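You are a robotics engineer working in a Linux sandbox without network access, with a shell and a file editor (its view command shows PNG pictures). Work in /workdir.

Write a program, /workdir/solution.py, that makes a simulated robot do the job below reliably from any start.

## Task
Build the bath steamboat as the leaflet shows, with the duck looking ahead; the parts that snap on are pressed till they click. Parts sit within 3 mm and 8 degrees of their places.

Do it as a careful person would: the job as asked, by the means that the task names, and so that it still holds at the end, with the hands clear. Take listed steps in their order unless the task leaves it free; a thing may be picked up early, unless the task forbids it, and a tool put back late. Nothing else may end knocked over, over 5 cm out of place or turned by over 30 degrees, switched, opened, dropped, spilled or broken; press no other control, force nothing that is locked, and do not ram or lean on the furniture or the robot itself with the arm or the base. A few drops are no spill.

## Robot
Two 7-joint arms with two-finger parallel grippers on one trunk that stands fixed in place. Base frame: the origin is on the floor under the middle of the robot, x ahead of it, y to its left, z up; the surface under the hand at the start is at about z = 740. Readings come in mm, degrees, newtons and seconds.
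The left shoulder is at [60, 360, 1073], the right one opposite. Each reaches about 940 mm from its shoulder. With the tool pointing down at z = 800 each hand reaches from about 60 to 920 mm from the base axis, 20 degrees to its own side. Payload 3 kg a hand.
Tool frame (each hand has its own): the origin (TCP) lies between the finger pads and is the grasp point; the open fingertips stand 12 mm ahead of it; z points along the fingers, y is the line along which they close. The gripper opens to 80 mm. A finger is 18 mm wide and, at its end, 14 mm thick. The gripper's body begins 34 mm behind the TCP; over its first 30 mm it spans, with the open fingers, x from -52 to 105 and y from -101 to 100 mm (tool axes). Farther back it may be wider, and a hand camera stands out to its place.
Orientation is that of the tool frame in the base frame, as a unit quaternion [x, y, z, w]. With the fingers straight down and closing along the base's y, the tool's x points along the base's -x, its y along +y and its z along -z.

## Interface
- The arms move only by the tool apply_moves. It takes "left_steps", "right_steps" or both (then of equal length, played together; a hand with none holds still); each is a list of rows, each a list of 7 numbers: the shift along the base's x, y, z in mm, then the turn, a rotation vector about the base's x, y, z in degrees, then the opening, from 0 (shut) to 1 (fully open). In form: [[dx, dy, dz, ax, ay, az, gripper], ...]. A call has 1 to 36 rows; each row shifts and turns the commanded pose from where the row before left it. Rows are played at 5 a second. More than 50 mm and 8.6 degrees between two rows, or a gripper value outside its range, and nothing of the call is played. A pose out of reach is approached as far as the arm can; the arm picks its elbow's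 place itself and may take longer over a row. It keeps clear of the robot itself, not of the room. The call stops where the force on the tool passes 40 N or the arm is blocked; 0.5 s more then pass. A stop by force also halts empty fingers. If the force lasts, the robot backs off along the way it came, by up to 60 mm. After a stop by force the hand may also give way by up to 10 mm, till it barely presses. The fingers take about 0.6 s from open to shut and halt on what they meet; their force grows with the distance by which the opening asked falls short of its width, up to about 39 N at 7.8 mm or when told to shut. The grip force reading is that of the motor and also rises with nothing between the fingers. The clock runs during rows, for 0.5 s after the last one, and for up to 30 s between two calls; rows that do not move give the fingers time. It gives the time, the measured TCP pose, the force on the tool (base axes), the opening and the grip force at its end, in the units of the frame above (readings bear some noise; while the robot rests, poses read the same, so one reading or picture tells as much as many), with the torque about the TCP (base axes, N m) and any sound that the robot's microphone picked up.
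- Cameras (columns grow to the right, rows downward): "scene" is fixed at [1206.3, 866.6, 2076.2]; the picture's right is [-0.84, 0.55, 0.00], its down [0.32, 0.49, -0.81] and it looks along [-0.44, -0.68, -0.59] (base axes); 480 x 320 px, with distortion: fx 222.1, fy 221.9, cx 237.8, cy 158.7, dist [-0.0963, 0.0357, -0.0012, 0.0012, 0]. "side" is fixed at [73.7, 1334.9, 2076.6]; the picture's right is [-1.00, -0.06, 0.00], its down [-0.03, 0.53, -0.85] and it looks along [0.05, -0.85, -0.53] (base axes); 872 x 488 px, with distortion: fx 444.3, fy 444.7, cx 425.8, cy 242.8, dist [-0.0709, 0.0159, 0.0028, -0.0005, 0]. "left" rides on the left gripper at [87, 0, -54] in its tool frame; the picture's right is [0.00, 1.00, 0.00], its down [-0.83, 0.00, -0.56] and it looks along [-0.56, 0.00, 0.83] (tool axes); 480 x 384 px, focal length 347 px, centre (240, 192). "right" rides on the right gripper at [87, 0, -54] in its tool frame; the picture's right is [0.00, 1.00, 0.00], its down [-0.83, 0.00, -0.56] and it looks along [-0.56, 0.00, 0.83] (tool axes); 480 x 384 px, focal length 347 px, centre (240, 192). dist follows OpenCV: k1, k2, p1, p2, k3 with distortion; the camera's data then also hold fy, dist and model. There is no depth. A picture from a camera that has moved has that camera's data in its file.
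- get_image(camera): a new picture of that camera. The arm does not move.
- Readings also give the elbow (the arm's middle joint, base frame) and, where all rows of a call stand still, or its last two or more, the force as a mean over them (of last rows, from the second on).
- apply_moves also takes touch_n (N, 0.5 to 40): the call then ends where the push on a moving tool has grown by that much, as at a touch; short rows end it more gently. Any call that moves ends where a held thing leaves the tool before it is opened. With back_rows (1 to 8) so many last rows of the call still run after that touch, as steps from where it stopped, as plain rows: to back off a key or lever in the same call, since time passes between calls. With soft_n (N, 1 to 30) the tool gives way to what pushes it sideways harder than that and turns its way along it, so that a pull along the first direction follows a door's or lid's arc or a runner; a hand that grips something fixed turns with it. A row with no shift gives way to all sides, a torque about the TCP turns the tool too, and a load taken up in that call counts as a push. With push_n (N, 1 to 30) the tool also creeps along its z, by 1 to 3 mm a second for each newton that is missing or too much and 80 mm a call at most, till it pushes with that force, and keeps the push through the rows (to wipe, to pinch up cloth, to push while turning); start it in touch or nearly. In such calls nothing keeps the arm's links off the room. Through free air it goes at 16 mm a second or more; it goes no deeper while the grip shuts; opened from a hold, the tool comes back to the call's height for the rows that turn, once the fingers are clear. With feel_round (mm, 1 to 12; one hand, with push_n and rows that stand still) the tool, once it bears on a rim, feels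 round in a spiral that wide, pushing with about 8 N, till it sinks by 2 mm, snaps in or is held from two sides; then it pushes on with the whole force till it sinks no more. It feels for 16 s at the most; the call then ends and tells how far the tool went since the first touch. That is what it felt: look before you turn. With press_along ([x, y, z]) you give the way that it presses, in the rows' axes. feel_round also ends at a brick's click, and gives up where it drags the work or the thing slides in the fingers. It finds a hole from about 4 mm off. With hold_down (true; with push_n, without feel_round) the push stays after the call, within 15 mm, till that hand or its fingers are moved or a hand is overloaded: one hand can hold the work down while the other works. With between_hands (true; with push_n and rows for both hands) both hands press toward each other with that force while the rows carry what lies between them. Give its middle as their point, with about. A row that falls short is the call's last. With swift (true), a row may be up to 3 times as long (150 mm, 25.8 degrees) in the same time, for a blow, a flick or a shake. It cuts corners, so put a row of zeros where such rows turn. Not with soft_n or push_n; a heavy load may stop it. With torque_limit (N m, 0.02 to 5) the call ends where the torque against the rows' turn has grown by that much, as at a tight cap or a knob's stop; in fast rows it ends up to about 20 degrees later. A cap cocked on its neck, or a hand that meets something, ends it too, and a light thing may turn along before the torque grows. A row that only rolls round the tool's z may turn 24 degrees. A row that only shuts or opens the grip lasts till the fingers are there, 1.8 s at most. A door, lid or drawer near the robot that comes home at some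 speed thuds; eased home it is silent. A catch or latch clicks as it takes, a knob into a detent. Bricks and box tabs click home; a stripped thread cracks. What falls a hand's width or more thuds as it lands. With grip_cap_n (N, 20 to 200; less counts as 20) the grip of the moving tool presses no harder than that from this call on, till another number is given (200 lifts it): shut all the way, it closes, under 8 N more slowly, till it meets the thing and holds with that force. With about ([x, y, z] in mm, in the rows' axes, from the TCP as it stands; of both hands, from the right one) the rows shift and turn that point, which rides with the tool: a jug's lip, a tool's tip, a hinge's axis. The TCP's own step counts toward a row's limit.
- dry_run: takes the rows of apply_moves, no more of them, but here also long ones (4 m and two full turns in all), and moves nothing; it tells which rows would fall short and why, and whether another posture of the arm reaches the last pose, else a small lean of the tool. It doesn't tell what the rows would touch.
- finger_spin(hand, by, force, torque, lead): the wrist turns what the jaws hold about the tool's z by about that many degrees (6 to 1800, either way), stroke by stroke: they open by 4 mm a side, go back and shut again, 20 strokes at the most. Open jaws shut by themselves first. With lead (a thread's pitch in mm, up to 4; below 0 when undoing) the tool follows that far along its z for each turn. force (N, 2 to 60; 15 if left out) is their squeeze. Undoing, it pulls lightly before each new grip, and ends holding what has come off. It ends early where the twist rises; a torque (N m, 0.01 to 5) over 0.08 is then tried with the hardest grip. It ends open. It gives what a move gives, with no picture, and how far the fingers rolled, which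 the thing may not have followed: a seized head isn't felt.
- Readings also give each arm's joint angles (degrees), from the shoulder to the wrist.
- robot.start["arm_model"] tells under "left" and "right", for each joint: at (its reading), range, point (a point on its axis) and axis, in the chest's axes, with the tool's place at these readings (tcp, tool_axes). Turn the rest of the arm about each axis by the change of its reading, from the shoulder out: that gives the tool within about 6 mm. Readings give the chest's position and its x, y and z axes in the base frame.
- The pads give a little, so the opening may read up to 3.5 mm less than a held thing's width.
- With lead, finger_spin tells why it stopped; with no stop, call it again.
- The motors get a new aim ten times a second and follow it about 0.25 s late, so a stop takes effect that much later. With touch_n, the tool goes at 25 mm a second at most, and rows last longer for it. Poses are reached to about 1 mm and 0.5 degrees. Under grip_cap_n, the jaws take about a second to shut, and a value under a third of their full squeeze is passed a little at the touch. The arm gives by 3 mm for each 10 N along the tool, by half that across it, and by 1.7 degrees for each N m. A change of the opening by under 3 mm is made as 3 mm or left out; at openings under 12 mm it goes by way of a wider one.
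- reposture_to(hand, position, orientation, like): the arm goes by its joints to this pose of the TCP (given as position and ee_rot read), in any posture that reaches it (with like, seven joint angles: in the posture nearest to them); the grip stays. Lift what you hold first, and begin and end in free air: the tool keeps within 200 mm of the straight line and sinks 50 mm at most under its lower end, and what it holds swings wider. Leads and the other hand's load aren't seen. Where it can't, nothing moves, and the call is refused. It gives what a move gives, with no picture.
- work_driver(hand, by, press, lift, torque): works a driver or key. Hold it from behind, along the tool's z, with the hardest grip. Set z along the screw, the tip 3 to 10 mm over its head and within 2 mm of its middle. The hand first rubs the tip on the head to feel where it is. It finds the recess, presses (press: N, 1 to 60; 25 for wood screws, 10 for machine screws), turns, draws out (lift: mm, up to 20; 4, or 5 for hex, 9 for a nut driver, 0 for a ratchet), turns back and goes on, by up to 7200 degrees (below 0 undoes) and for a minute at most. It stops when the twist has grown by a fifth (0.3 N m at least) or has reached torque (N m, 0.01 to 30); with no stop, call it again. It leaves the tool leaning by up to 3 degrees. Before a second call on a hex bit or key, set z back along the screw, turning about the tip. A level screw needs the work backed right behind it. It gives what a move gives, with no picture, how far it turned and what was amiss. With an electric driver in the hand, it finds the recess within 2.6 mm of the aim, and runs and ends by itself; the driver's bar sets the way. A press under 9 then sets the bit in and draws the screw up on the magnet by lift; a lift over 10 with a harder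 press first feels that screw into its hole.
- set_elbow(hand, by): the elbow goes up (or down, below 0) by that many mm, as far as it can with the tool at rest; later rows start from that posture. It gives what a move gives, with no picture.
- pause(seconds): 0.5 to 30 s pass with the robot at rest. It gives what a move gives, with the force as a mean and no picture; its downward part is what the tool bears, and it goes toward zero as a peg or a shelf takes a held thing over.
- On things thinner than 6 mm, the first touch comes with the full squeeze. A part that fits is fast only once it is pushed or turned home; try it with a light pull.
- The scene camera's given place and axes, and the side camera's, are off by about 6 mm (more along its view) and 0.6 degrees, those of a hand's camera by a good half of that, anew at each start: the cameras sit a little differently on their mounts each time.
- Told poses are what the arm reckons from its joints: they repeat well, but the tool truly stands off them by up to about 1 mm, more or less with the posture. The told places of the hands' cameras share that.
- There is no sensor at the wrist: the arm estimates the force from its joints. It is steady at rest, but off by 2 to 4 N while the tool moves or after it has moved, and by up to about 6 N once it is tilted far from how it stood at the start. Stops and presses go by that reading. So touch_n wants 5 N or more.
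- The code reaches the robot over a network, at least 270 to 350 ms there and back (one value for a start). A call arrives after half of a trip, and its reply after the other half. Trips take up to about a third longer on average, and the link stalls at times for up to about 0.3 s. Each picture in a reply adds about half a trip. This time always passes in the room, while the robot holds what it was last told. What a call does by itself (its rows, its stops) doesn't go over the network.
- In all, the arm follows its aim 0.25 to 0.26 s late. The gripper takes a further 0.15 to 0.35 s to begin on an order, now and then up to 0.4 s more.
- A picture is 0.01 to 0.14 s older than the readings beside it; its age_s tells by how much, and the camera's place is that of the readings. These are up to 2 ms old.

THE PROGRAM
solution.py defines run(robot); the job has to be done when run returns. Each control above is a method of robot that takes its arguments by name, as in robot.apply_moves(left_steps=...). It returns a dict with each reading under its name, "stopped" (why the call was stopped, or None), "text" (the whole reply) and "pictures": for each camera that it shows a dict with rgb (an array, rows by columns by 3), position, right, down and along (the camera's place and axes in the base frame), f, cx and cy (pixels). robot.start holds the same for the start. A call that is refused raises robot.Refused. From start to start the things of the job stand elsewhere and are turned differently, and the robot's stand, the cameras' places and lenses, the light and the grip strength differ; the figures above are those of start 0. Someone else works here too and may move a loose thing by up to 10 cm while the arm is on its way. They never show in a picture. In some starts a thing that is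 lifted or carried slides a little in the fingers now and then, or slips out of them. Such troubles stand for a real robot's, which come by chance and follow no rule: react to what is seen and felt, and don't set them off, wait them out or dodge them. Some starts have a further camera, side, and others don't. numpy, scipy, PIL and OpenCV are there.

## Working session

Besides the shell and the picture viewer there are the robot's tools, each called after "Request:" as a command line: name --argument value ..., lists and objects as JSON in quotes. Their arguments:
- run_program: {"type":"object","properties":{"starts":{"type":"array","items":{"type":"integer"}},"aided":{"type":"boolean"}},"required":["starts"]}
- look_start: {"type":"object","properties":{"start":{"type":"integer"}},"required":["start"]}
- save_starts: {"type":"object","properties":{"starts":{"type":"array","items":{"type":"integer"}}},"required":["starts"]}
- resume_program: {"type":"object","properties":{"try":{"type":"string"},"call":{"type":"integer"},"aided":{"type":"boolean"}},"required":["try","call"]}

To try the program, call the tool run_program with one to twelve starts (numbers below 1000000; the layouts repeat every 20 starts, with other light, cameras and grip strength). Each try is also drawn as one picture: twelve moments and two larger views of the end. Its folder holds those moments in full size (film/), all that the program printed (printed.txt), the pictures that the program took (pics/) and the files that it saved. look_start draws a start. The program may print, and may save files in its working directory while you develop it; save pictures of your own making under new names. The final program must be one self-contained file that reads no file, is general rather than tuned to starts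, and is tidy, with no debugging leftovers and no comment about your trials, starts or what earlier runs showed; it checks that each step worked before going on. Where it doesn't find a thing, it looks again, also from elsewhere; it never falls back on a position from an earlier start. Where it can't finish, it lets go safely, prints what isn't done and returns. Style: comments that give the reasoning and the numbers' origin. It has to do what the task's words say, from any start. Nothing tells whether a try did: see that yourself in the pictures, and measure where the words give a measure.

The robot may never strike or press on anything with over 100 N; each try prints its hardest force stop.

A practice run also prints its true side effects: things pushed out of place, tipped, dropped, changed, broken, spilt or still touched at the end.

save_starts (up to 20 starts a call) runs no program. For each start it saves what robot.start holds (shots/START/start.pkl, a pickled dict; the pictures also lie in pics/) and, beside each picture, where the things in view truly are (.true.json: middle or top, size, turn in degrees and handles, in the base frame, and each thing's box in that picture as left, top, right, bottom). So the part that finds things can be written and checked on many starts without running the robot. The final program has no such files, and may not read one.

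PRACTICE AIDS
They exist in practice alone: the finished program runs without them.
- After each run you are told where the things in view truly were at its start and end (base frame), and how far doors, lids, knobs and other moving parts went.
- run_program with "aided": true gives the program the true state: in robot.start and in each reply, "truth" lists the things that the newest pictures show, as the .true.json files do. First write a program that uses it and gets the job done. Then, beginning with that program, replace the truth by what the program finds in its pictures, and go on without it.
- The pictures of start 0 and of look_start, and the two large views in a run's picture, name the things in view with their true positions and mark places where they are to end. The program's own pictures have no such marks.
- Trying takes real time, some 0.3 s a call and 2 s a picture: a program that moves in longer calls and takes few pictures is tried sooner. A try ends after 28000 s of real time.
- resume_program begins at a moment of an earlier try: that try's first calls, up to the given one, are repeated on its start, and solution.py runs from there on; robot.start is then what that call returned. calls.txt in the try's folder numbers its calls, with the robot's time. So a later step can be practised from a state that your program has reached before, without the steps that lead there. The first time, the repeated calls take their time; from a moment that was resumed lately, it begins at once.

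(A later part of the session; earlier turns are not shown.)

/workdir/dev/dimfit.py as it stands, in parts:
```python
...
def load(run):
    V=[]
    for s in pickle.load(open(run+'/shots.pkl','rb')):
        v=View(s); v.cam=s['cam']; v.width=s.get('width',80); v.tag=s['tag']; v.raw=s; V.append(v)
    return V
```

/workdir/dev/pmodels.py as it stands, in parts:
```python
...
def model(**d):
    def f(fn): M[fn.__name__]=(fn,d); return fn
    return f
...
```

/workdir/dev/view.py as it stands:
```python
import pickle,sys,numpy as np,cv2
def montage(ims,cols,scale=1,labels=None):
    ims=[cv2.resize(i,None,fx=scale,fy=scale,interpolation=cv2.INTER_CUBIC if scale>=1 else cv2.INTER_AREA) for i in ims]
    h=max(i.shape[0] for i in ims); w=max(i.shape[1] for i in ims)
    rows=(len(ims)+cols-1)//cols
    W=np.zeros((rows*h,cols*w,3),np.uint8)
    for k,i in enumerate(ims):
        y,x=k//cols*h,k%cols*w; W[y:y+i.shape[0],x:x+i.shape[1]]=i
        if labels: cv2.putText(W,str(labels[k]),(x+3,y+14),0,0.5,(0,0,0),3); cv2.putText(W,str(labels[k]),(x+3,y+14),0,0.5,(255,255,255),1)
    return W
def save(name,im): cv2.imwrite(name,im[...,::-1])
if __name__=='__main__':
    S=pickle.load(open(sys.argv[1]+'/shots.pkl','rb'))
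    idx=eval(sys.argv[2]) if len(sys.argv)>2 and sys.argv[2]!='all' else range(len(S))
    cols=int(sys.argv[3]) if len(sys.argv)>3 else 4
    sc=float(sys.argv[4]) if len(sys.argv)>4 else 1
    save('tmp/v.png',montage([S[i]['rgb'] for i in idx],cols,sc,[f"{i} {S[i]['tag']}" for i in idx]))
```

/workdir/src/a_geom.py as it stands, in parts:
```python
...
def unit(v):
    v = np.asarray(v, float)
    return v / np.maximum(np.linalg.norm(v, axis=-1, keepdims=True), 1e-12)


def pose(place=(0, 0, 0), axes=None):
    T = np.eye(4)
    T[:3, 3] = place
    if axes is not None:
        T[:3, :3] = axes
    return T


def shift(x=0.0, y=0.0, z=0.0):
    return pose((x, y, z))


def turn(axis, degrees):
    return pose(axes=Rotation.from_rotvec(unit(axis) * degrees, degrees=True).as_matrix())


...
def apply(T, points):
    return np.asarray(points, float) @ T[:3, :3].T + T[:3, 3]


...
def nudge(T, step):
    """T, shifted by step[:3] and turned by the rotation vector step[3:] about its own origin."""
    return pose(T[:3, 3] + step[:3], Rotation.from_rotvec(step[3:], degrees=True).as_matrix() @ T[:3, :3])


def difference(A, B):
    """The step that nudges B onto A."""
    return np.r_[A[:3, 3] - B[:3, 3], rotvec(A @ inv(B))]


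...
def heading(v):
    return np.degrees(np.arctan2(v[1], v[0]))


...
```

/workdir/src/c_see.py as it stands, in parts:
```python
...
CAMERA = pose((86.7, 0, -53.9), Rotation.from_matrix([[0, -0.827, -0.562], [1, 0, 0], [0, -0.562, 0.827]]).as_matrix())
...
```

View /workdir/tmp/v.png

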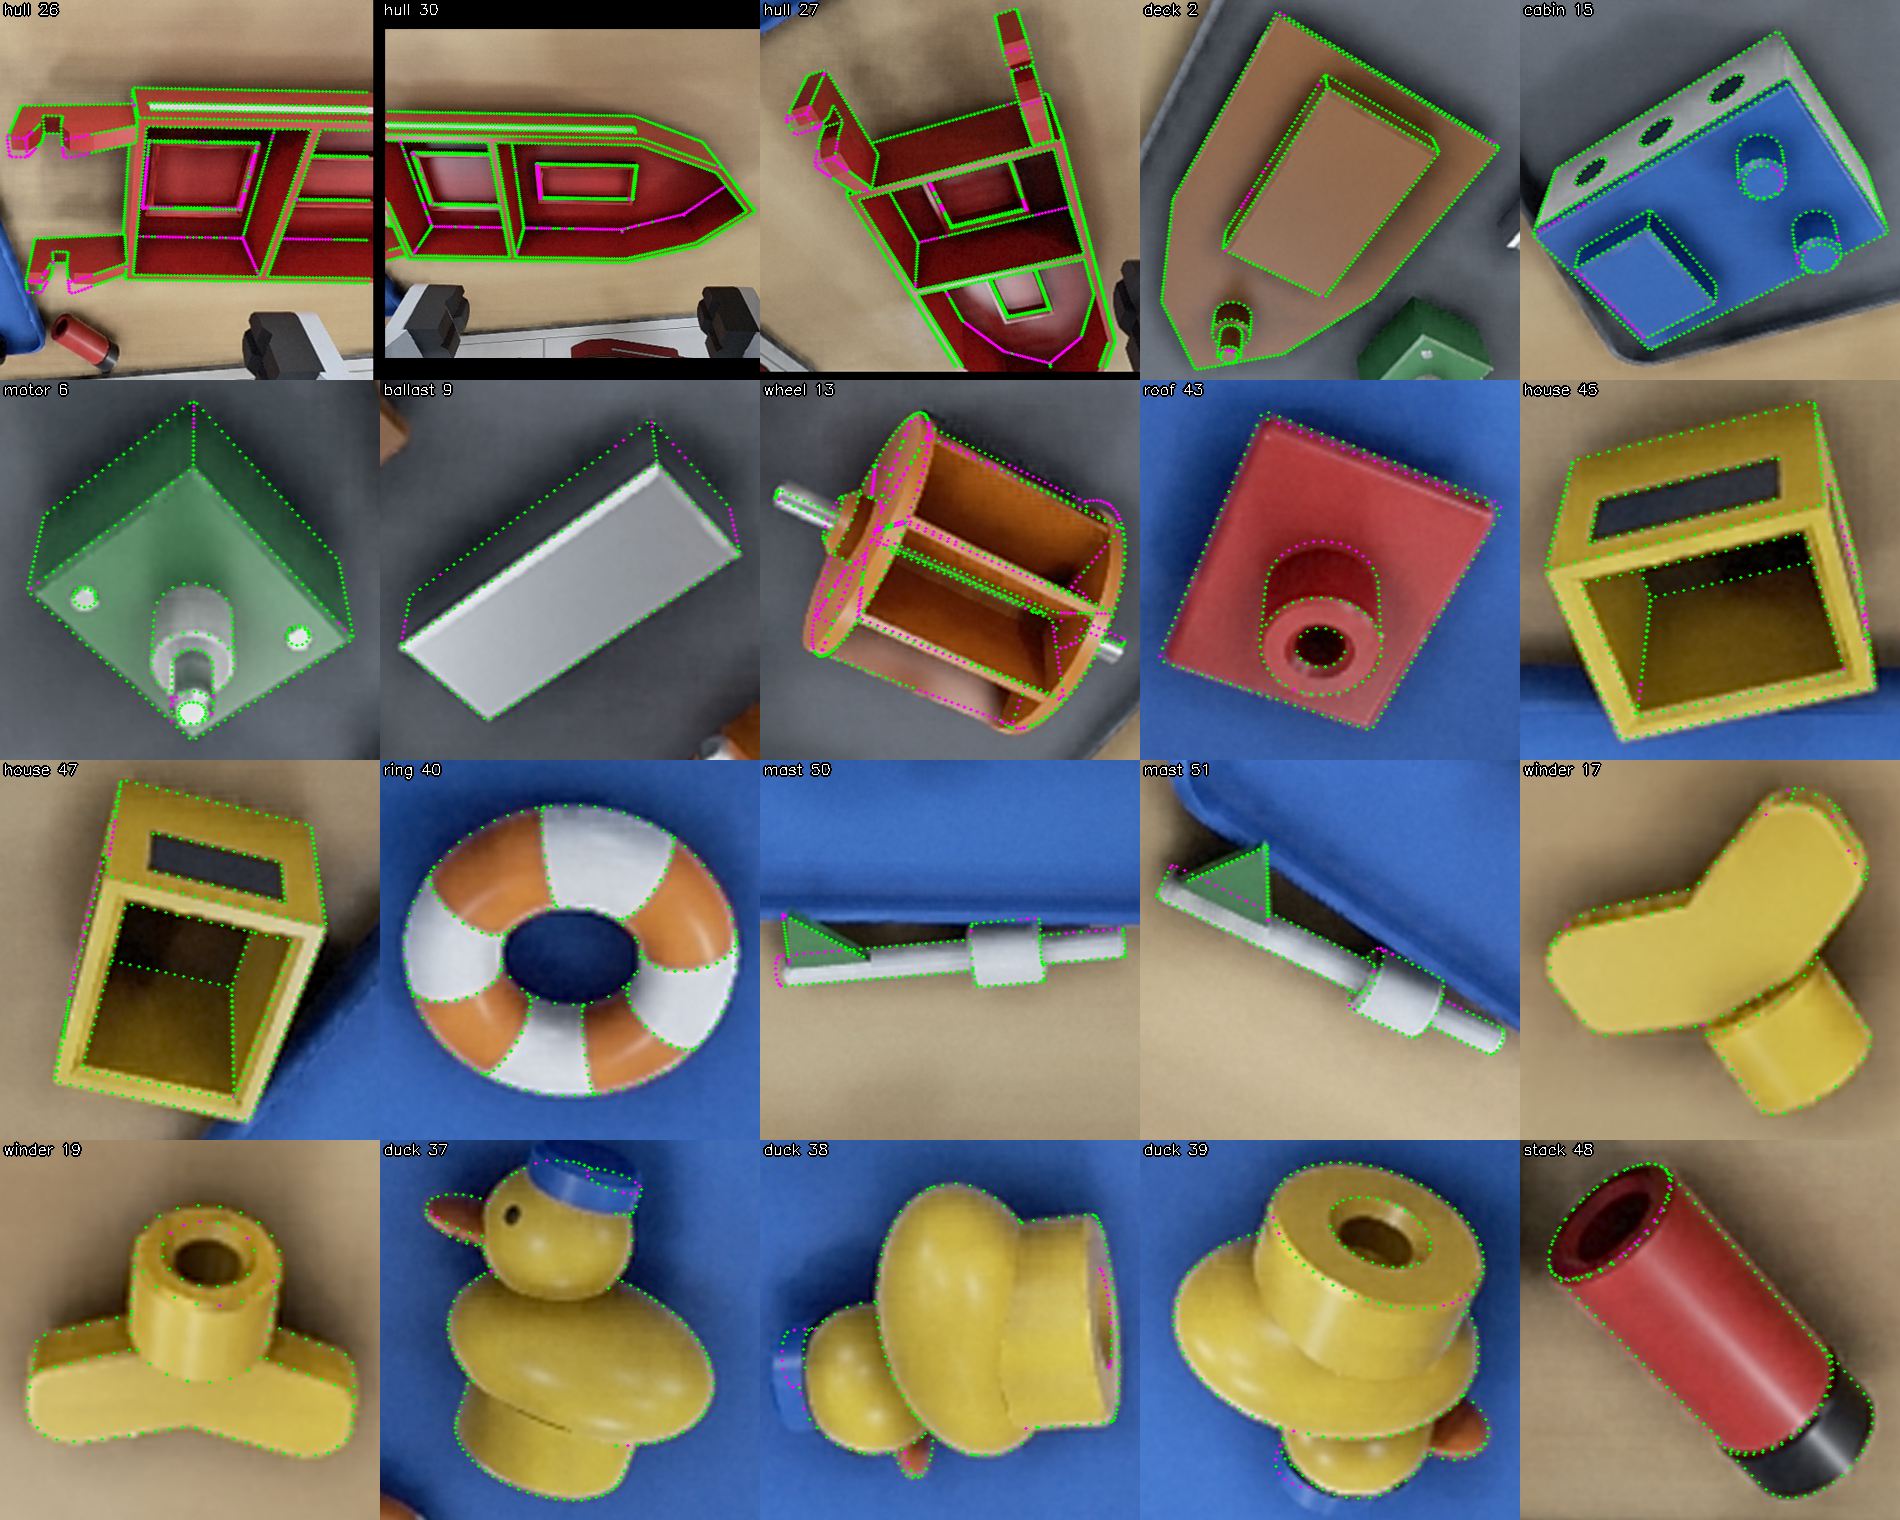

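```bash
cd /workdir; cat > src/d_arm.py <<'E'
# ======================================================================================
# The arms: kinematics and moves
# ======================================================================================

DOWN = pose(axes=np.diag([-1.0, 1.0, -1.0]))       # fingers down, camera toward the robot


class Chain:
    """An arm's joints, from the model that the robot gives."""

    def __init__(self, model, chest):
        self.at = np.array(model['at'])
        self.low, self.high = np.array(model['range']).T
        self.axes, self.points = unit(model['axis']), apply(chest, model['point'])
        self.tool = chest @ pose(model['tcp'], Rotation.from_matrix(np.array(model['tool_axes']).T).as_matrix())
        self.cross = np.array([np.cross(np.eye(3), axis) for axis in self.axes])
        self.shoulder = self.points[0]

    def forward(self, joints):
        """For rows of joint angles: the tool's poses, and each joint's axis and a point on it."""
        angle = np.radians(joints - self.at)[..., None, None]
        turns = np.eye(3) + np.sin(angle) * self.cross + (1 - np.cos(angle)) * (self.cross @ self.cross)
        R, p = np.eye(3), np.zeros(3)
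        axes, points = np.zeros((2, len(joints), 7, 3))
        for j in range(7):
            axes[:, j], points[:, j] = R @ self.axes[j], R @ self.points[j] + p
            R = R @ turns[:, j]
            p = points[:, j] - R @ self.points[j]
        T = np.tile(np.eye(4), (len(joints), 1, 1))
        T[:, :3, :3], T[:, :3, 3] = R @ self.tool[:3, :3], R @ self.tool[:3, 3] + p
        return T, axes, points

    def solve(self, goals, joints, rounds=25):
        """Damped least squares from the given joints. Gives the joints and the miss in mm."""
        joints = np.array(np.broadcast_to(joints, (len(goals), 7)), float)
        lever = 200                                  # mm that a radian of the tool's turn counts for
        for k in range(rounds + 1):
            T, axes, points = self.forward(joints)
            twist = Rotation.from_matrix(goals[:, :3, :3] @ T[:, :3, :3].transpose(0, 2, 1)).as_rotvec()
            miss = np.c_[goals[:, :3, 3] - T[:, :3, 3], lever * twist]
            size = np.linalg.norm(miss, axis=1)
            if k == rounds or size.max() < 0.05:
                return joints, size
            J = np.concatenate([np.cross(axes, T[:, None, :3, 3] - points), lever * axes], axis=2)
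            damping = (20 + 0.1 * size ** 2)[:, None, None] * np.eye(6)
            step = np.degrees(J @ np.linalg.solve(J.transpose(0, 2, 1) @ J + damping, miss[..., None]))[..., 0]
            joints = np.clip(joints + step / np.maximum(1, abs(step).max(1, keepdims=True) / 25), self.low, self.high)
E
cat > dev/xarm.py <<'E'
# experiment helper
import pickle
np.set_printoptions(precision=2,suppress=True,linewidth=200)
class XArm:
    def __init__(s,robot,h,shots):
        s.r,s.h,s.shots=robot,h,shots; s.last=robot.start
        s.chain=Chain(robot.start['arm_model'][h],pose(robot.start['chest position'])); s.cmd=s.T(); s.g=1.0
    def T(s): return pose(s.last[s.h+'_position'],Rotation.from_quat(s.last[s.h+'_ee_rot']).as_matrix())
    def q(s): return np.array(s.last[s.h+'_joint angles'])
    def natural(s,T):
        c=s.chain; sg=c.axes[0][2]; az=heading(T[:3,3]-c.shoulder)
        seeds=np.array([[sg*az,30,0,100,0,50,r] for r in(-165,-85,-5,75)],float)
        q,e=c.solve(np.array([T]*4),seeds,40); cost=e*10+abs(q[:,2])+abs(q[:,4])*.3+100*(np.minimum(q-c.low,c.high-q).min(1)<3)
        return q[cost.argmin()],e[cost.argmin()]
    def call(s,rows,**kw):
        while rows:
            s.last=s.r.apply_moves(**{s.h+'_steps':[[float(v) for v in r] for r in rows[:36]]},**kw)
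            for r in rows[:36]: s.cmd=nudge(s.cmd,np.array(r[:6]))
            rows=rows[36:]
            if s.last['stopped']: print('   STOP',s.last['stopped']); s.cmd=s.T(); break
        for k in s.last:
            if k not in s.r.start and 'joints allow' not in k and k!='truth': print('   NOTE',k,s.last[k])
    def go(s,T,g=None,step=45,far=False,tag='',wait=0,**kw):
        if g is not None: s.g=g
        d=difference(T,s.cmd); n=int(max(1,np.ceil(np.linalg.norm(d[:3])/step),np.ceil(np.linalg.norm(d[3:])/8)))
        rows=[[*d/n,s.g]]*n
        if far:
            q1,e=s.natural(T); q0=s.q()
            if e>1: print('   unreachable',e)
            n=max(n,int(abs(q1-q0).max()/6)+1)
            while True:
                P=s.chain.forward(q0+np.linspace(0,1,n+1)[:,None]*(q1-q0))[0]
                P[:,:3,3]=s.cmd[:3,3]+np.linspace(0,1,n+1)[:,None]*d[:3]; P[0]=s.cmd; P[-1]=T
                rows=[[*difference(P[i+1],P[i]),s.g] for i in range(n)]
                if max(np.linalg.norm(r[3:6]) for r in rows)<8.4 or n>100: break
                n+=2
        s.call(rows+[[0]*6+[s.g]]*wait,**kw)
        s.say(tag,T)
    def say(s,tag,T=None):
        L=s.last; h=s.h
        print(h[0],tag,'at',s.T()[:3,3],'err',difference(s.T(),s.cmd if T is None else T),'q',s.q().round().astype(int),'F',L[h+'_wrist_force'],'w',L[h+'_grip_width'],L[h+'_grip_force'],'t',L['time'])
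    def grip(s,g,**kw): s.g=g; s.call([[0]*6+[g]],**kw); s.say('grip')
    def look(s,tag='',**extra):
        r=s.r.get_image(camera=s.h); d=dict(r['pictures'][s.h]); d.update(tag=tag,cam=s.h,truth=r.get('truth'),T=s.T(),width=s.last[s.h+'_grip_width'],**extra); s.shots.append(d); return d
def top(x,y,z,yaw,pitch=0): return shift(x,y,z)@turn(Z,yaw)@turn(Y,-pitch)@DOWN
def aim(t,yaw,pitch,d):
    R=top(0,0,0,yaw,pitch); return shift(*(np.array(t)-apply(R@CAMERA,[0,0,d])))@R
E
cat > dev/e4.py <<'E'
def run(robot):
    shots=[]; L=XArm(robot,'left',shots); R=XArm(robot,'right',shots)
    R.go(top(560,-300,950,0),tag='home')
    for i in range(3): R.call([[0]*6+[1]]); R.say('rest')
    for d in ([.3,0,0],)*4+([0,-.3,0],)*4+([0,0,-1],)*3+([-5,0,0],[5,0,0]):
        R.go(shift(*d)@R.cmd,tag=str(d))
    # right camera looks level at the show place, and from below
    show=np.array([560,60,980.])
    def views(holder,viewer,yaws,tag,vy,d=190,drop=20):
        for yaw,tilt in yaws:
            holder.go(shift(*show)@turn(X,tilt)@turn(Z,yaw)@DOWN,far=True,tag='show',wait=1)
            viewer.look(tag,held=holder.T(),heldw=holder.last[holder.h+'_grip_width'])
    L.go(top(560,300,1000,0),far=True)
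    R.go(aim(show-[0,0,25],90,56,230),far=True,tag='viewer')
    for name,x,y,z,yaw,w in (('deck',637,302+28,767,-90,60),('motor',710,285,762,-90,52),('ballast',710,370,758,-90,40),('cabin',790,227,768,-76,66),('wheel',780,374,782,0,72)):
        if name=='wheel': yaw=-90; z=786
        L.go(top(x,y,z+90,yaw),g=w/80,far=True,tag=name); L.go(top(x,y,z,yaw),step=25); L.grip(0); L.go(top(x,y,z+90,yaw),wait=1); L.look('held '+name)
        L.go(top(600,200,950,yaw))
        views(L,R,((0,0),(-50,0),(-90,0),(-90,-45),(-20,-50)),name,90)
        L.go(top(600,200,950,yaw),far=True); L.go(top(x,y,z+90,yaw)); L.go(top(x,y,z+.5,yaw),step=25); L.grip(w/80); L.go(top(x,y,z+90,yaw))
    L.go(top(500,400,1000,0),g=1,far=True)
    show=np.array([560,-60,980.])
    R.go(top(560,-300,1000,0),far=True)
    L.go(aim(show-[0,0,25],-90,56,230),far=True,tag='viewer')
    for name,x,y,z,yaw,w in (('roof',752,-348,769,127-180,36),('house',554,-249,764,16+90,48),('hull',740-13.4*.19,-13-13.4*.98,772,79-90,24)):
        R.go(top(x,y,z+90,yaw),g=w/80,far=True,tag=name); R.go(top(x,y,z,yaw),step=25); R.grip(0); R.go(top(x,y,z+90,yaw),wait=1); R.look('held '+name)
        if name=='hull': show=np.array([560,-150,980.])
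        R.go(top(600,-200,950,yaw))
        views(R,L,((0,0),(50,0),(90,0),(90,45),(170,30)),name,90)
        if name=='hull': x,y,yaw=640,0,90
        R.go(top(600,-200,950,yaw),far=True); R.go(top(x,y,z+90,yaw)); R.go(top(x,y,z+.5,yaw),step=25); R.grip(w/80); R.go(top(x,y,z+90,yaw))
    pickle.dump(shots,open('shots.pkl','wb'))
E
cat src/a_geom.py src/c_see.py src/d_arm.py dev/xarm.py dev/e4.py > solution.py
```

```text
(no output)
```

Request:
run_program --starts '[0]' --aided true

```text
start 0: the program ran to its end; ended at 360 s after 191 calls; force stops 0; side effects: none; picture: runs/006_start0/film.png
truly, at the start (base frame, mm): boat hull middle [740.0, -13.0, 760.0], turned 79.0 degrees; ballast bar middle [710.0, 370.0, 752.0], turned -90.0 degrees; clockwork motor middle [710.0, 285.0, 767.0], turned -90.0 degrees; paddle wheel middle [780.0, 374.0, 770.0], turned -90.0 degrees; flag mast middle [854.0, -368.0, 750.0], turned 14.0 degrees; life ring middle [740.0, -267.0, 749.0], turned 9.0 degrees; wing winder middle [598.0, 97.0, 746.0], turned -55.0 degrees; boat deck middle [637.0, 302.0, 759.0], turned -90.0 degrees; boat cabin middle [790.0, 227.0, 764.0], turned -76.0 degrees; smokestack middle [846.0, -130.0, 749.0], turned -148.0 degrees; smokestack middle [838.0, -204.0, 753.0], turned -6.0 degrees; wheelhouse middle [554.0, -249.0, 754.0], turned 16.0 degrees; wheelhouse roof middle [752.0, -348.0, 756.0], turned 127.0 degrees; duck captain middle [679.0, -297.0, 756.0], turned -46.0 degrees; boat tray middle [715.0, -285.0, 749.0], turned -90.0 degrees; boat fittings tray middle [715.0, 305.0, 746.0], turned -90.0 degrees
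truly, at the end (base frame, mm): boat hull middle [627.0, 3.0, 760.0], turned -180.0 degrees; ballast bar middle [707.0, 372.0, 752.0], turned -90.0 degrees; clockwork motor middle [708.0, 286.0, 767.0], turned -91.0 degrees; paddle wheel middle [789.0, 413.0, 769.0], turned -90.0 degrees; flag mast middle [854.0, -368.0, 750.0], turned 14.0 degrees; life ring middle [740.0, -267.0, 749.0], turned 9.0 degrees; wing winder middle [598.0, 97.0, 746.0], turned -55.0 degrees; boat deck middle [648.0, 303.0, 759.0], turned -91.0 degrees; boat cabin middle [785.0, 227.0, 764.0], turned -76.0 degrees; smokestack middle [846.0, -130.0, 749.0], turned -148.0 degrees; wheelhouse middle [554.0, -248.0, 754.0], turned 16.0 degrees; wheelhouse roof middle [753.0, -348.0, 756.0], turned 127.0 degrees; duck captain middle [679.0, -297.0, 756.0], turned -46.0 degrees; boat tray middle [715.0, -285.0, 749.0], turned -90.0 degrees; boat fittings tray middle [715.0, 305.0, 746.0], turned -90.0 degrees; steamboat leaflet middle [995.0, -13.0, 873.0], turned -91.0 degrees
 0.01] q [-12  31  21 132 -31  21 -70] F [2.1, 0.6, 1.6] w 48.2 0.1 t 318.3
r  at [ 553.8 -246.4  854.3] err [-0.2   2.6   0.3  -0.07 -0.09  0.01] q [-21  18  32 136 -19  30 -80] F [1.3, 0.0, -1.9] w 48.2 0.0 t 319.5
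r hull at [737.4 -23.5 862.5] err [-0.05  2.63  0.5  -0.21  0.25 -0.25] q [22 52  7 70 -7 58 41] F [0.5, -1.6, -0.3] w 24.1 0.0 t 324.5
r  at [737.9 -23.8 773.5] err [ 0.45  2.33  1.5  -0.1   0.13 -0.14] q [22 61  6 67 -7 52 41] F [-0.1, 0.6, 0.2] w 24.1 0.1 t 326.1
   NOTE left_mean force [0.9, 1.29, 0.0]
   NOTE right_mean force [-0.24, 0.27, 0.12]
r grip at [738.  -23.9 773.2] err [ 0.55  2.23  1.2  -0.1   0.13 -0.14] q [22 61  6 67 -7 52 41] F [0.0, 0.3, -0.2] w 2.7 39.6 t 327.6
r  at [737.9 -23.8 863.6] err [ 0.45  2.33  1.6  -0.1   0.13 -0.14] q [22 52  7 70 -6 59 40] F [0.6, -1.1, 0.1] w 2.7 39.5 t 329.1
r  at [ 600.7 -197.   950.9] err [ 0.7   3.    0.9  -0.22  0.14 -0.14] q [  8  12   9 122  -3  46  30] F [0.4, 0.6, -1.0] w 2.7 38.8 t 332.4
r show at [ 561.  -147.3  981.4] err [ 1.    2.7   1.4  -0.11  0.23 -0.11] q [ 10   6  13 126  -2  49  24] F [0.0, 0.3, -1.2] w 2.7 38.8 t 335.0
r show at [ 561.2 -148.3  981.3] err [ 1.2   1.7   1.3   0.05 -0.1  -0.31] q [  8   6  15 126  -2  49 -25] F [1.8, 0.1, -2.0] w 2.7 39.1 t 338.4
r show at [ 560.5 -148.5  981.4] err [ 0.5   1.5   1.4  -0.   -0.32 -0.16] q [  6   6  17 126  -2  48 -65] F [1.8, 0.4, -0.6] w 2.7 38.7 t 341.6
r show at [ 561.2 -148.4  981.1] err [ 1.2   1.6   1.1  -0.36  0.22  0.09] q [  -5    6   18  131   59   50 -120] F [0.3, 0.7, -1.9] w 2.7 38.7 t 345.3
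r show at [ 561.  -147.6  981.4] err [ 1.    2.4   1.4  -0.08  0.28 -0.38] q [  -3    4   21  131   41   44 -182] F [2.5, -0.4, -1.7] w 2.7 39.4 t 349.1
r  at [ 600.7 -196.9  951.4] err [ 0.7   3.1   1.4  -0.24 -0.08  0.16] q [  8  12   9 123  -3  46 -71] F [1.0, 0.6, -0.4] w 2.7 39.1 t 354.2
r  at [640.2   2.2 862.9] err [ 0.2   2.2   0.9  -0.24 -0.24  0.  ] q [ 22  38  11  95 -10  47 -52] F [0.1, 1.4, -0.9] w 2.7 38.9 t 356.0
r  at [640.8   2.8 773.2] err [ 0.8   2.8   0.7  -0.08 -0.24  0.08] q [ 23  48  10  93 -12  40 -51] F [0.6, 2.2, -0.1] w 2.7 38.9 t 357.6
   NOTE left_mean force [1.26, 0.08, -0.08]
   NOTE right_mean force [0.48, 2.06, 0.64]
r grip at [640.7   2.7 773.1] err [ 0.7   2.7   0.6  -0.08 -0.08  0.08] q [ 23  48  10  93 -12  40 -51] F [0.6, 2.1, 1.0] w 23.8 0.1 t 359.1
r  at [640.3   2.7 862.1] err [ 0.3   2.7   0.1  -0.08 -0.08  0.08] q [ 22  39  12  95 -10  47 -52] F [0.3, 1.3, 0.5] w 23.8 0.0 t 360.3
```

```bash
cd /workdir; grep -v NOTE runs/006_start0/printed.txt | cut -c1-125 | head -50; python3 - <<'E'
import pickle,sys
sys.path.insert(0,'dev')
from view import *
S=pickle.load(open('runs/006_start0/shots.pkl','rb'))
ims=[(s['rgb'][120:,75:405] if 'held' in s['tag'] else s['rgb'][40:304,75:405]) for s in S]
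save('tmp/v.png',montage(ims,6,0.95,[f"{i} {s['tag']}" for i,s in enumerate(S)]))
E
```

```text
r home at [ 560.4 -299.4  949.9] err [ 0.4  0.6 -0.1  0.   0.   0. ] q [  5   2   2 135   0  42   7] F [1.3, -0.9, 0.5] w 79.
r rest at [ 559.8 -300.3  949.7] err [-0.2 -0.3 -0.3  0.   0.   0. ] q [  5   2   2 135   0  42   7] F [1.3, -0.9, 0.7] w 79.
r rest at [ 559.8 -300.3  949.7] err [-0.2 -0.3 -0.3  0.   0.   0. ] q [  5   2   2 135   0  42   7] F [1.4, -1.0, 0.3] w 79.
r rest at [ 559.8 -300.3  949.8] err [-0.2 -0.3 -0.2  0.   0.   0. ] q [  5   2   2 135   0  42   7] F [1.5, -0.8, 0.3] w 79.
r [0.3, 0, 0] at [ 559.8 -300.3  949.7] err [-0.5 -0.3 -0.3  0.   0.   0. ] q [  5   2   2 135   0  42   7] F [1.6, -1.1, 0.4
r [0.3, 0, 0] at [ 560.4 -300.5  950. ] err [-0.2 -0.5 -0.   0.   0.   0. ] q [  5   2   2 135   0  42   7] F [1.3, -0.7, -0.
r [0.3, 0, 0] at [ 560.4 -300.5  950. ] err [-0.5 -0.5 -0.   0.   0.   0. ] q [  5   2   2 135   0  42   7] F [1.2, -1.0, -0.
r [0.3, 0, 0] at [ 561.3 -300.1  949.9] err [ 0.1 -0.1 -0.1  0.   0.   0. ] q [  5   3   2 135   0  42   7] F [0.4, -0.4, -1.
r [0, -0.3, 0] at [ 561.1 -300.1  950.2] err [-0.1  0.2  0.2  0.   0.   0. ] q [  5   3   2 135   0  42   7] F [0.3, -0.6, -0
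r [0, -0.3, 0] at [ 561.1 -300.1  950.2] err [-0.1  0.5  0.2  0.   0.   0. ] q [  5   3   2 135   0  42   7] F [0.4, -0.5, -0
r [0, -0.3, 0] at [ 560.7 -301.3  950.1] err [-0.5 -0.4  0.1  0.   0.   0. ] q [  5   2   2 135   0  42   7] F [0.3, -0.5, -0
r [0, -0.3, 0] at [ 560.7 -301.2  950.1] err [-0.5  0.   0.1  0.   0.   0. ] q [  5   2   2 135   0  42   7] F [0.3, -0.4, -0
r [0, 0, -1] at [ 561.2 -301.5  948.8] err [ 0.  -0.3 -0.2  0.   0.   0. ] q [  5   3   2 135   0  42   7] F [0.2, 0.0, -0.6]
r [0, 0, -1] at [ 561.2 -301.4  947.7] err [ 0.  -0.2 -0.3  0.   0.   0. ] q [  5   3   2 135   0  42   7] F [-0.5, -0.2, -0.
r [0, 0, -1] at [ 561.1 -301.3  946.8] err [-0.1 -0.1 -0.2  0.   0.   0. ] q [  5   3   2 135   0  42   7] F [0.7, -0.1, -0.7
r [-5, 0, 0] at [ 555.7 -301.5  946.4] err [-0.5 -0.3 -0.6  0.   0.   0. ] q [  5   2   2 136   0  42   7] F [1.8, 0.4, -0.3]
r [5, 0, 0] at [ 561.3 -301.9  946.9] err [ 0.1  -0.7  -0.1   0.    0.11  0.  ] q [  5   3   2 135   0  42   7] F [0.0, 0.6, 
l  at [ 560.1  300.1 1000.1] err [ 0.1   0.1   0.1  -0.11 -0.11  0.  ] q [  7  -2   0 133   0  50   7] F [0.6, -1.1, -0.8] w 
r viewer at [558.9 -75.5 995.7] err [-1.1   1.33 -0.24 -0.08  0.18  0.19] q [   3    8   16  128   74   53 -125] F [0.5, -1.9
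l deck at [636.8 330.1 857.3] err [-0.2   0.1   0.3  -0.    0.16  0.16] q [ -3  24   6 121  -4  36 -84] F [-0.4, -0.2, 0.7] w
l  at [637.5 330.4 768.3] err [ 0.5   0.4   1.3  -0.    0.16  0.32] q [ -2  35   4 119  -6  26 -83] F [0.1, 0.4, 0.4] w 59.9 
l grip at [637.2 330.5 767.1] err [ 0.2   0.5   0.1  -0.    0.16  0.32] q [ -2  35   4 119  -6  26 -83] F [1.0, -0.2, 0.0] w 
l  at [637.1 329.9 857.6] err [ 0.1  -0.1   0.6  -0.    0.16  0.32] q [ -3  24   6 121  -4  36 -84] F [0.1, 0.8, -0.6] w 38.2
l  at [600.3 200.6 950.1] err [ 0.3   0.6   0.1  -0.    0.16  0.32] q [  5  12  12 123  -3  46 -71] F [1.2, 0.5, -0.7] w 38.2
l show at [559.6  61.4 981. ] err [-0.4   1.4   1.    0.11  0.34 -0.23] q [ 22  12  10 117  -2  51  32] F [-0.1, 0.9, -0.5] w
l show at [559.4  61.1 981. ] err [-0.6   1.1   1.    0.21 -0.1   0.46] q [ 17  12  14 118  -4  51 -16] F [-0.1, 0.7, -0.9] w
l show at [559.3  61.  980.5] err [-0.7   1.    0.5   0.08  0.08  0.16] q [ 14  12  18 118  -5  51 -56] F [1.1, 0.6, -0.6] w 
l show at [559.3  61.  981. ] err [-0.7   1.    1.    0.21  0.07 -0.03] q [  -3   10   28  127   61   42 -114] F [0.5, 0.9, -
l show at [559.3  61.  980.8] err [-0.7   1.    0.8  -0.03  0.28 -0.34] q [ -2  10  25 127  68  46 -50] F [0.4, 0.7, -1.0] w 
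l  at [598.6 201.7 950.8] err [-1.4   1.7   0.8   0.24  0.08 -0.16] q [  2  12  15 123  -4  46 -71] F [0.5, -0.2, 0.3] w 38.2
l  at [635.5 331.4 858.4] err [-1.5   1.4   1.4   0.08  0.08 -0.  ] q [ -6  23   9 122  -6  36 -83] F [-0.4, 0.6, -0.6] w 38.
l  at [635.8 331.5 768.6] err [-1.2   1.5   1.1   0.24  0.08 -0.  ] q [ -4  35   6 119  -8  26 -82] F [-0.3, 0.1, 0.5] w 38.2
l grip at [635.6 331.6 768.4] err [-1.4   1.6   0.9   0.24  0.08 -0.  ] q [ -4  35   6 119  -8  26 -82] F [-0.1, -0.3, 0.8] w
l  at [635.9 331.4 858.8] err [-1.1   1.4   1.8   0.24  0.08 -0.  ] q [ -6  23   8 122  -6  36 -83] F [1.0, -0.2, -1.8] w 60.
l motor at [708.1 286.2 853.5] err [-1.9   1.2   1.5  -0.16  0.16  0.16] q [ -2  34   9 104  -7  43 -79] F [-0.2, 0.7, -0.8] 
l  at [709. 287. 766.] err [-1.    2.    4.   -0.    0.16  0.16] q [ -1  45   7 101  -9  35 -78] F [-1.5, 1.5, 8.4] w 52.4 1.
l grip at [709.3 286.  766.2] err [-0.7   1.    4.2   0.24  0.24  0.08] q [  0  45   7 101  -9  35 -78] F [-0.3, -0.4, 6.5] w
l  at [708.7 286.1 853.4] err [-1.3   1.1   1.4   0.32  0.16  0.08] q [ -2  34   9 104  -8  43 -78] F [1.5, -0.2, -0.5] w 31.
l  at [597.9 201.4 951.7] err [-2.1   1.4   1.7   0.32  0.16 -0.  ] q [  2  11  14 123  -4  46 -71] F [0.5, 1.1, -0.2] w 31.1
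l show at [558.   61.7 982.6] err [-2.    1.7   2.6  -0.23  0.11 -0.23] q [ 19  11  12 118  -3  51  33] F [1.5, 0.8, 0.0] w 3
l show at [558.   61.8 981.5] err [-2.    1.8   1.5   0.1   0.21  0.31] q [ 15  12  17 118  -4  51 -16] F [1.3, 1.1, 0.1] w 3
l show at [557.6  62.1 981.9] err [-2.4   2.1   1.9   0.32  0.16  0.16] q [ 11  12  20 118  -6  51 -55] F [1.0, 0.1, -0.1] w 
l show at [557.8  62.3 981.9] err [-2.2   2.3   1.9   0.1   0.33 -0.05] q [  -6   10   30  128   61   42 -114] F [0.3, 0.5, -
l show at [557.4  62.5 982.3] err [-2.6   2.5   2.3  -0.04  0.18 -0.03] q [ -4  10  27 128  68  45 -50] F [0.7, 1.1, -1.0] w 
l  at [596.9 203.1 951.4] err [-3.1   3.1   1.4   0.08  0.08 -0.  ] q [  0  11  17 124  -5  46 -70] F [-0.5, -1.4, -0.1] w 31
l  at [707.5 287.7 854. ] err [-2.5   2.7   2.   -0.16 -0.    0.08] q [ -4  34  12 104 -10  43 -78] F [0.1, 0.1, -0.2] w 31.1
l  at [708.2 287.5 766.2] err [-1.8   2.5   3.7  -0.    0.16  0.08] q [ -3  45  10 101 -12  35 -76] F [0.9, 0.6, 4.2] w 31.3 
l grip at [708.  287.8 766.1] err [-2.    2.8   3.6  -0.    0.16  0.08] q [ -3  45  10 101 -12  35 -76] F [1.6, 0.0, 3.4] w 5
l  at [707.1 287.7 853.5] err [-2.9   2.7   1.5  -0.08  0.08  0.08] q [ -5  34  12 104 -10  43 -77] F [1.2, 0.4, -0.3] w 52.2
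l ballast at [706.7 372.  849.9] err [-3.3   2.    1.9  -0.08  0.08 -0.  ] q [-10  34   9 105  -8  42 -86] F [1.0, -0.2, -0.2
```

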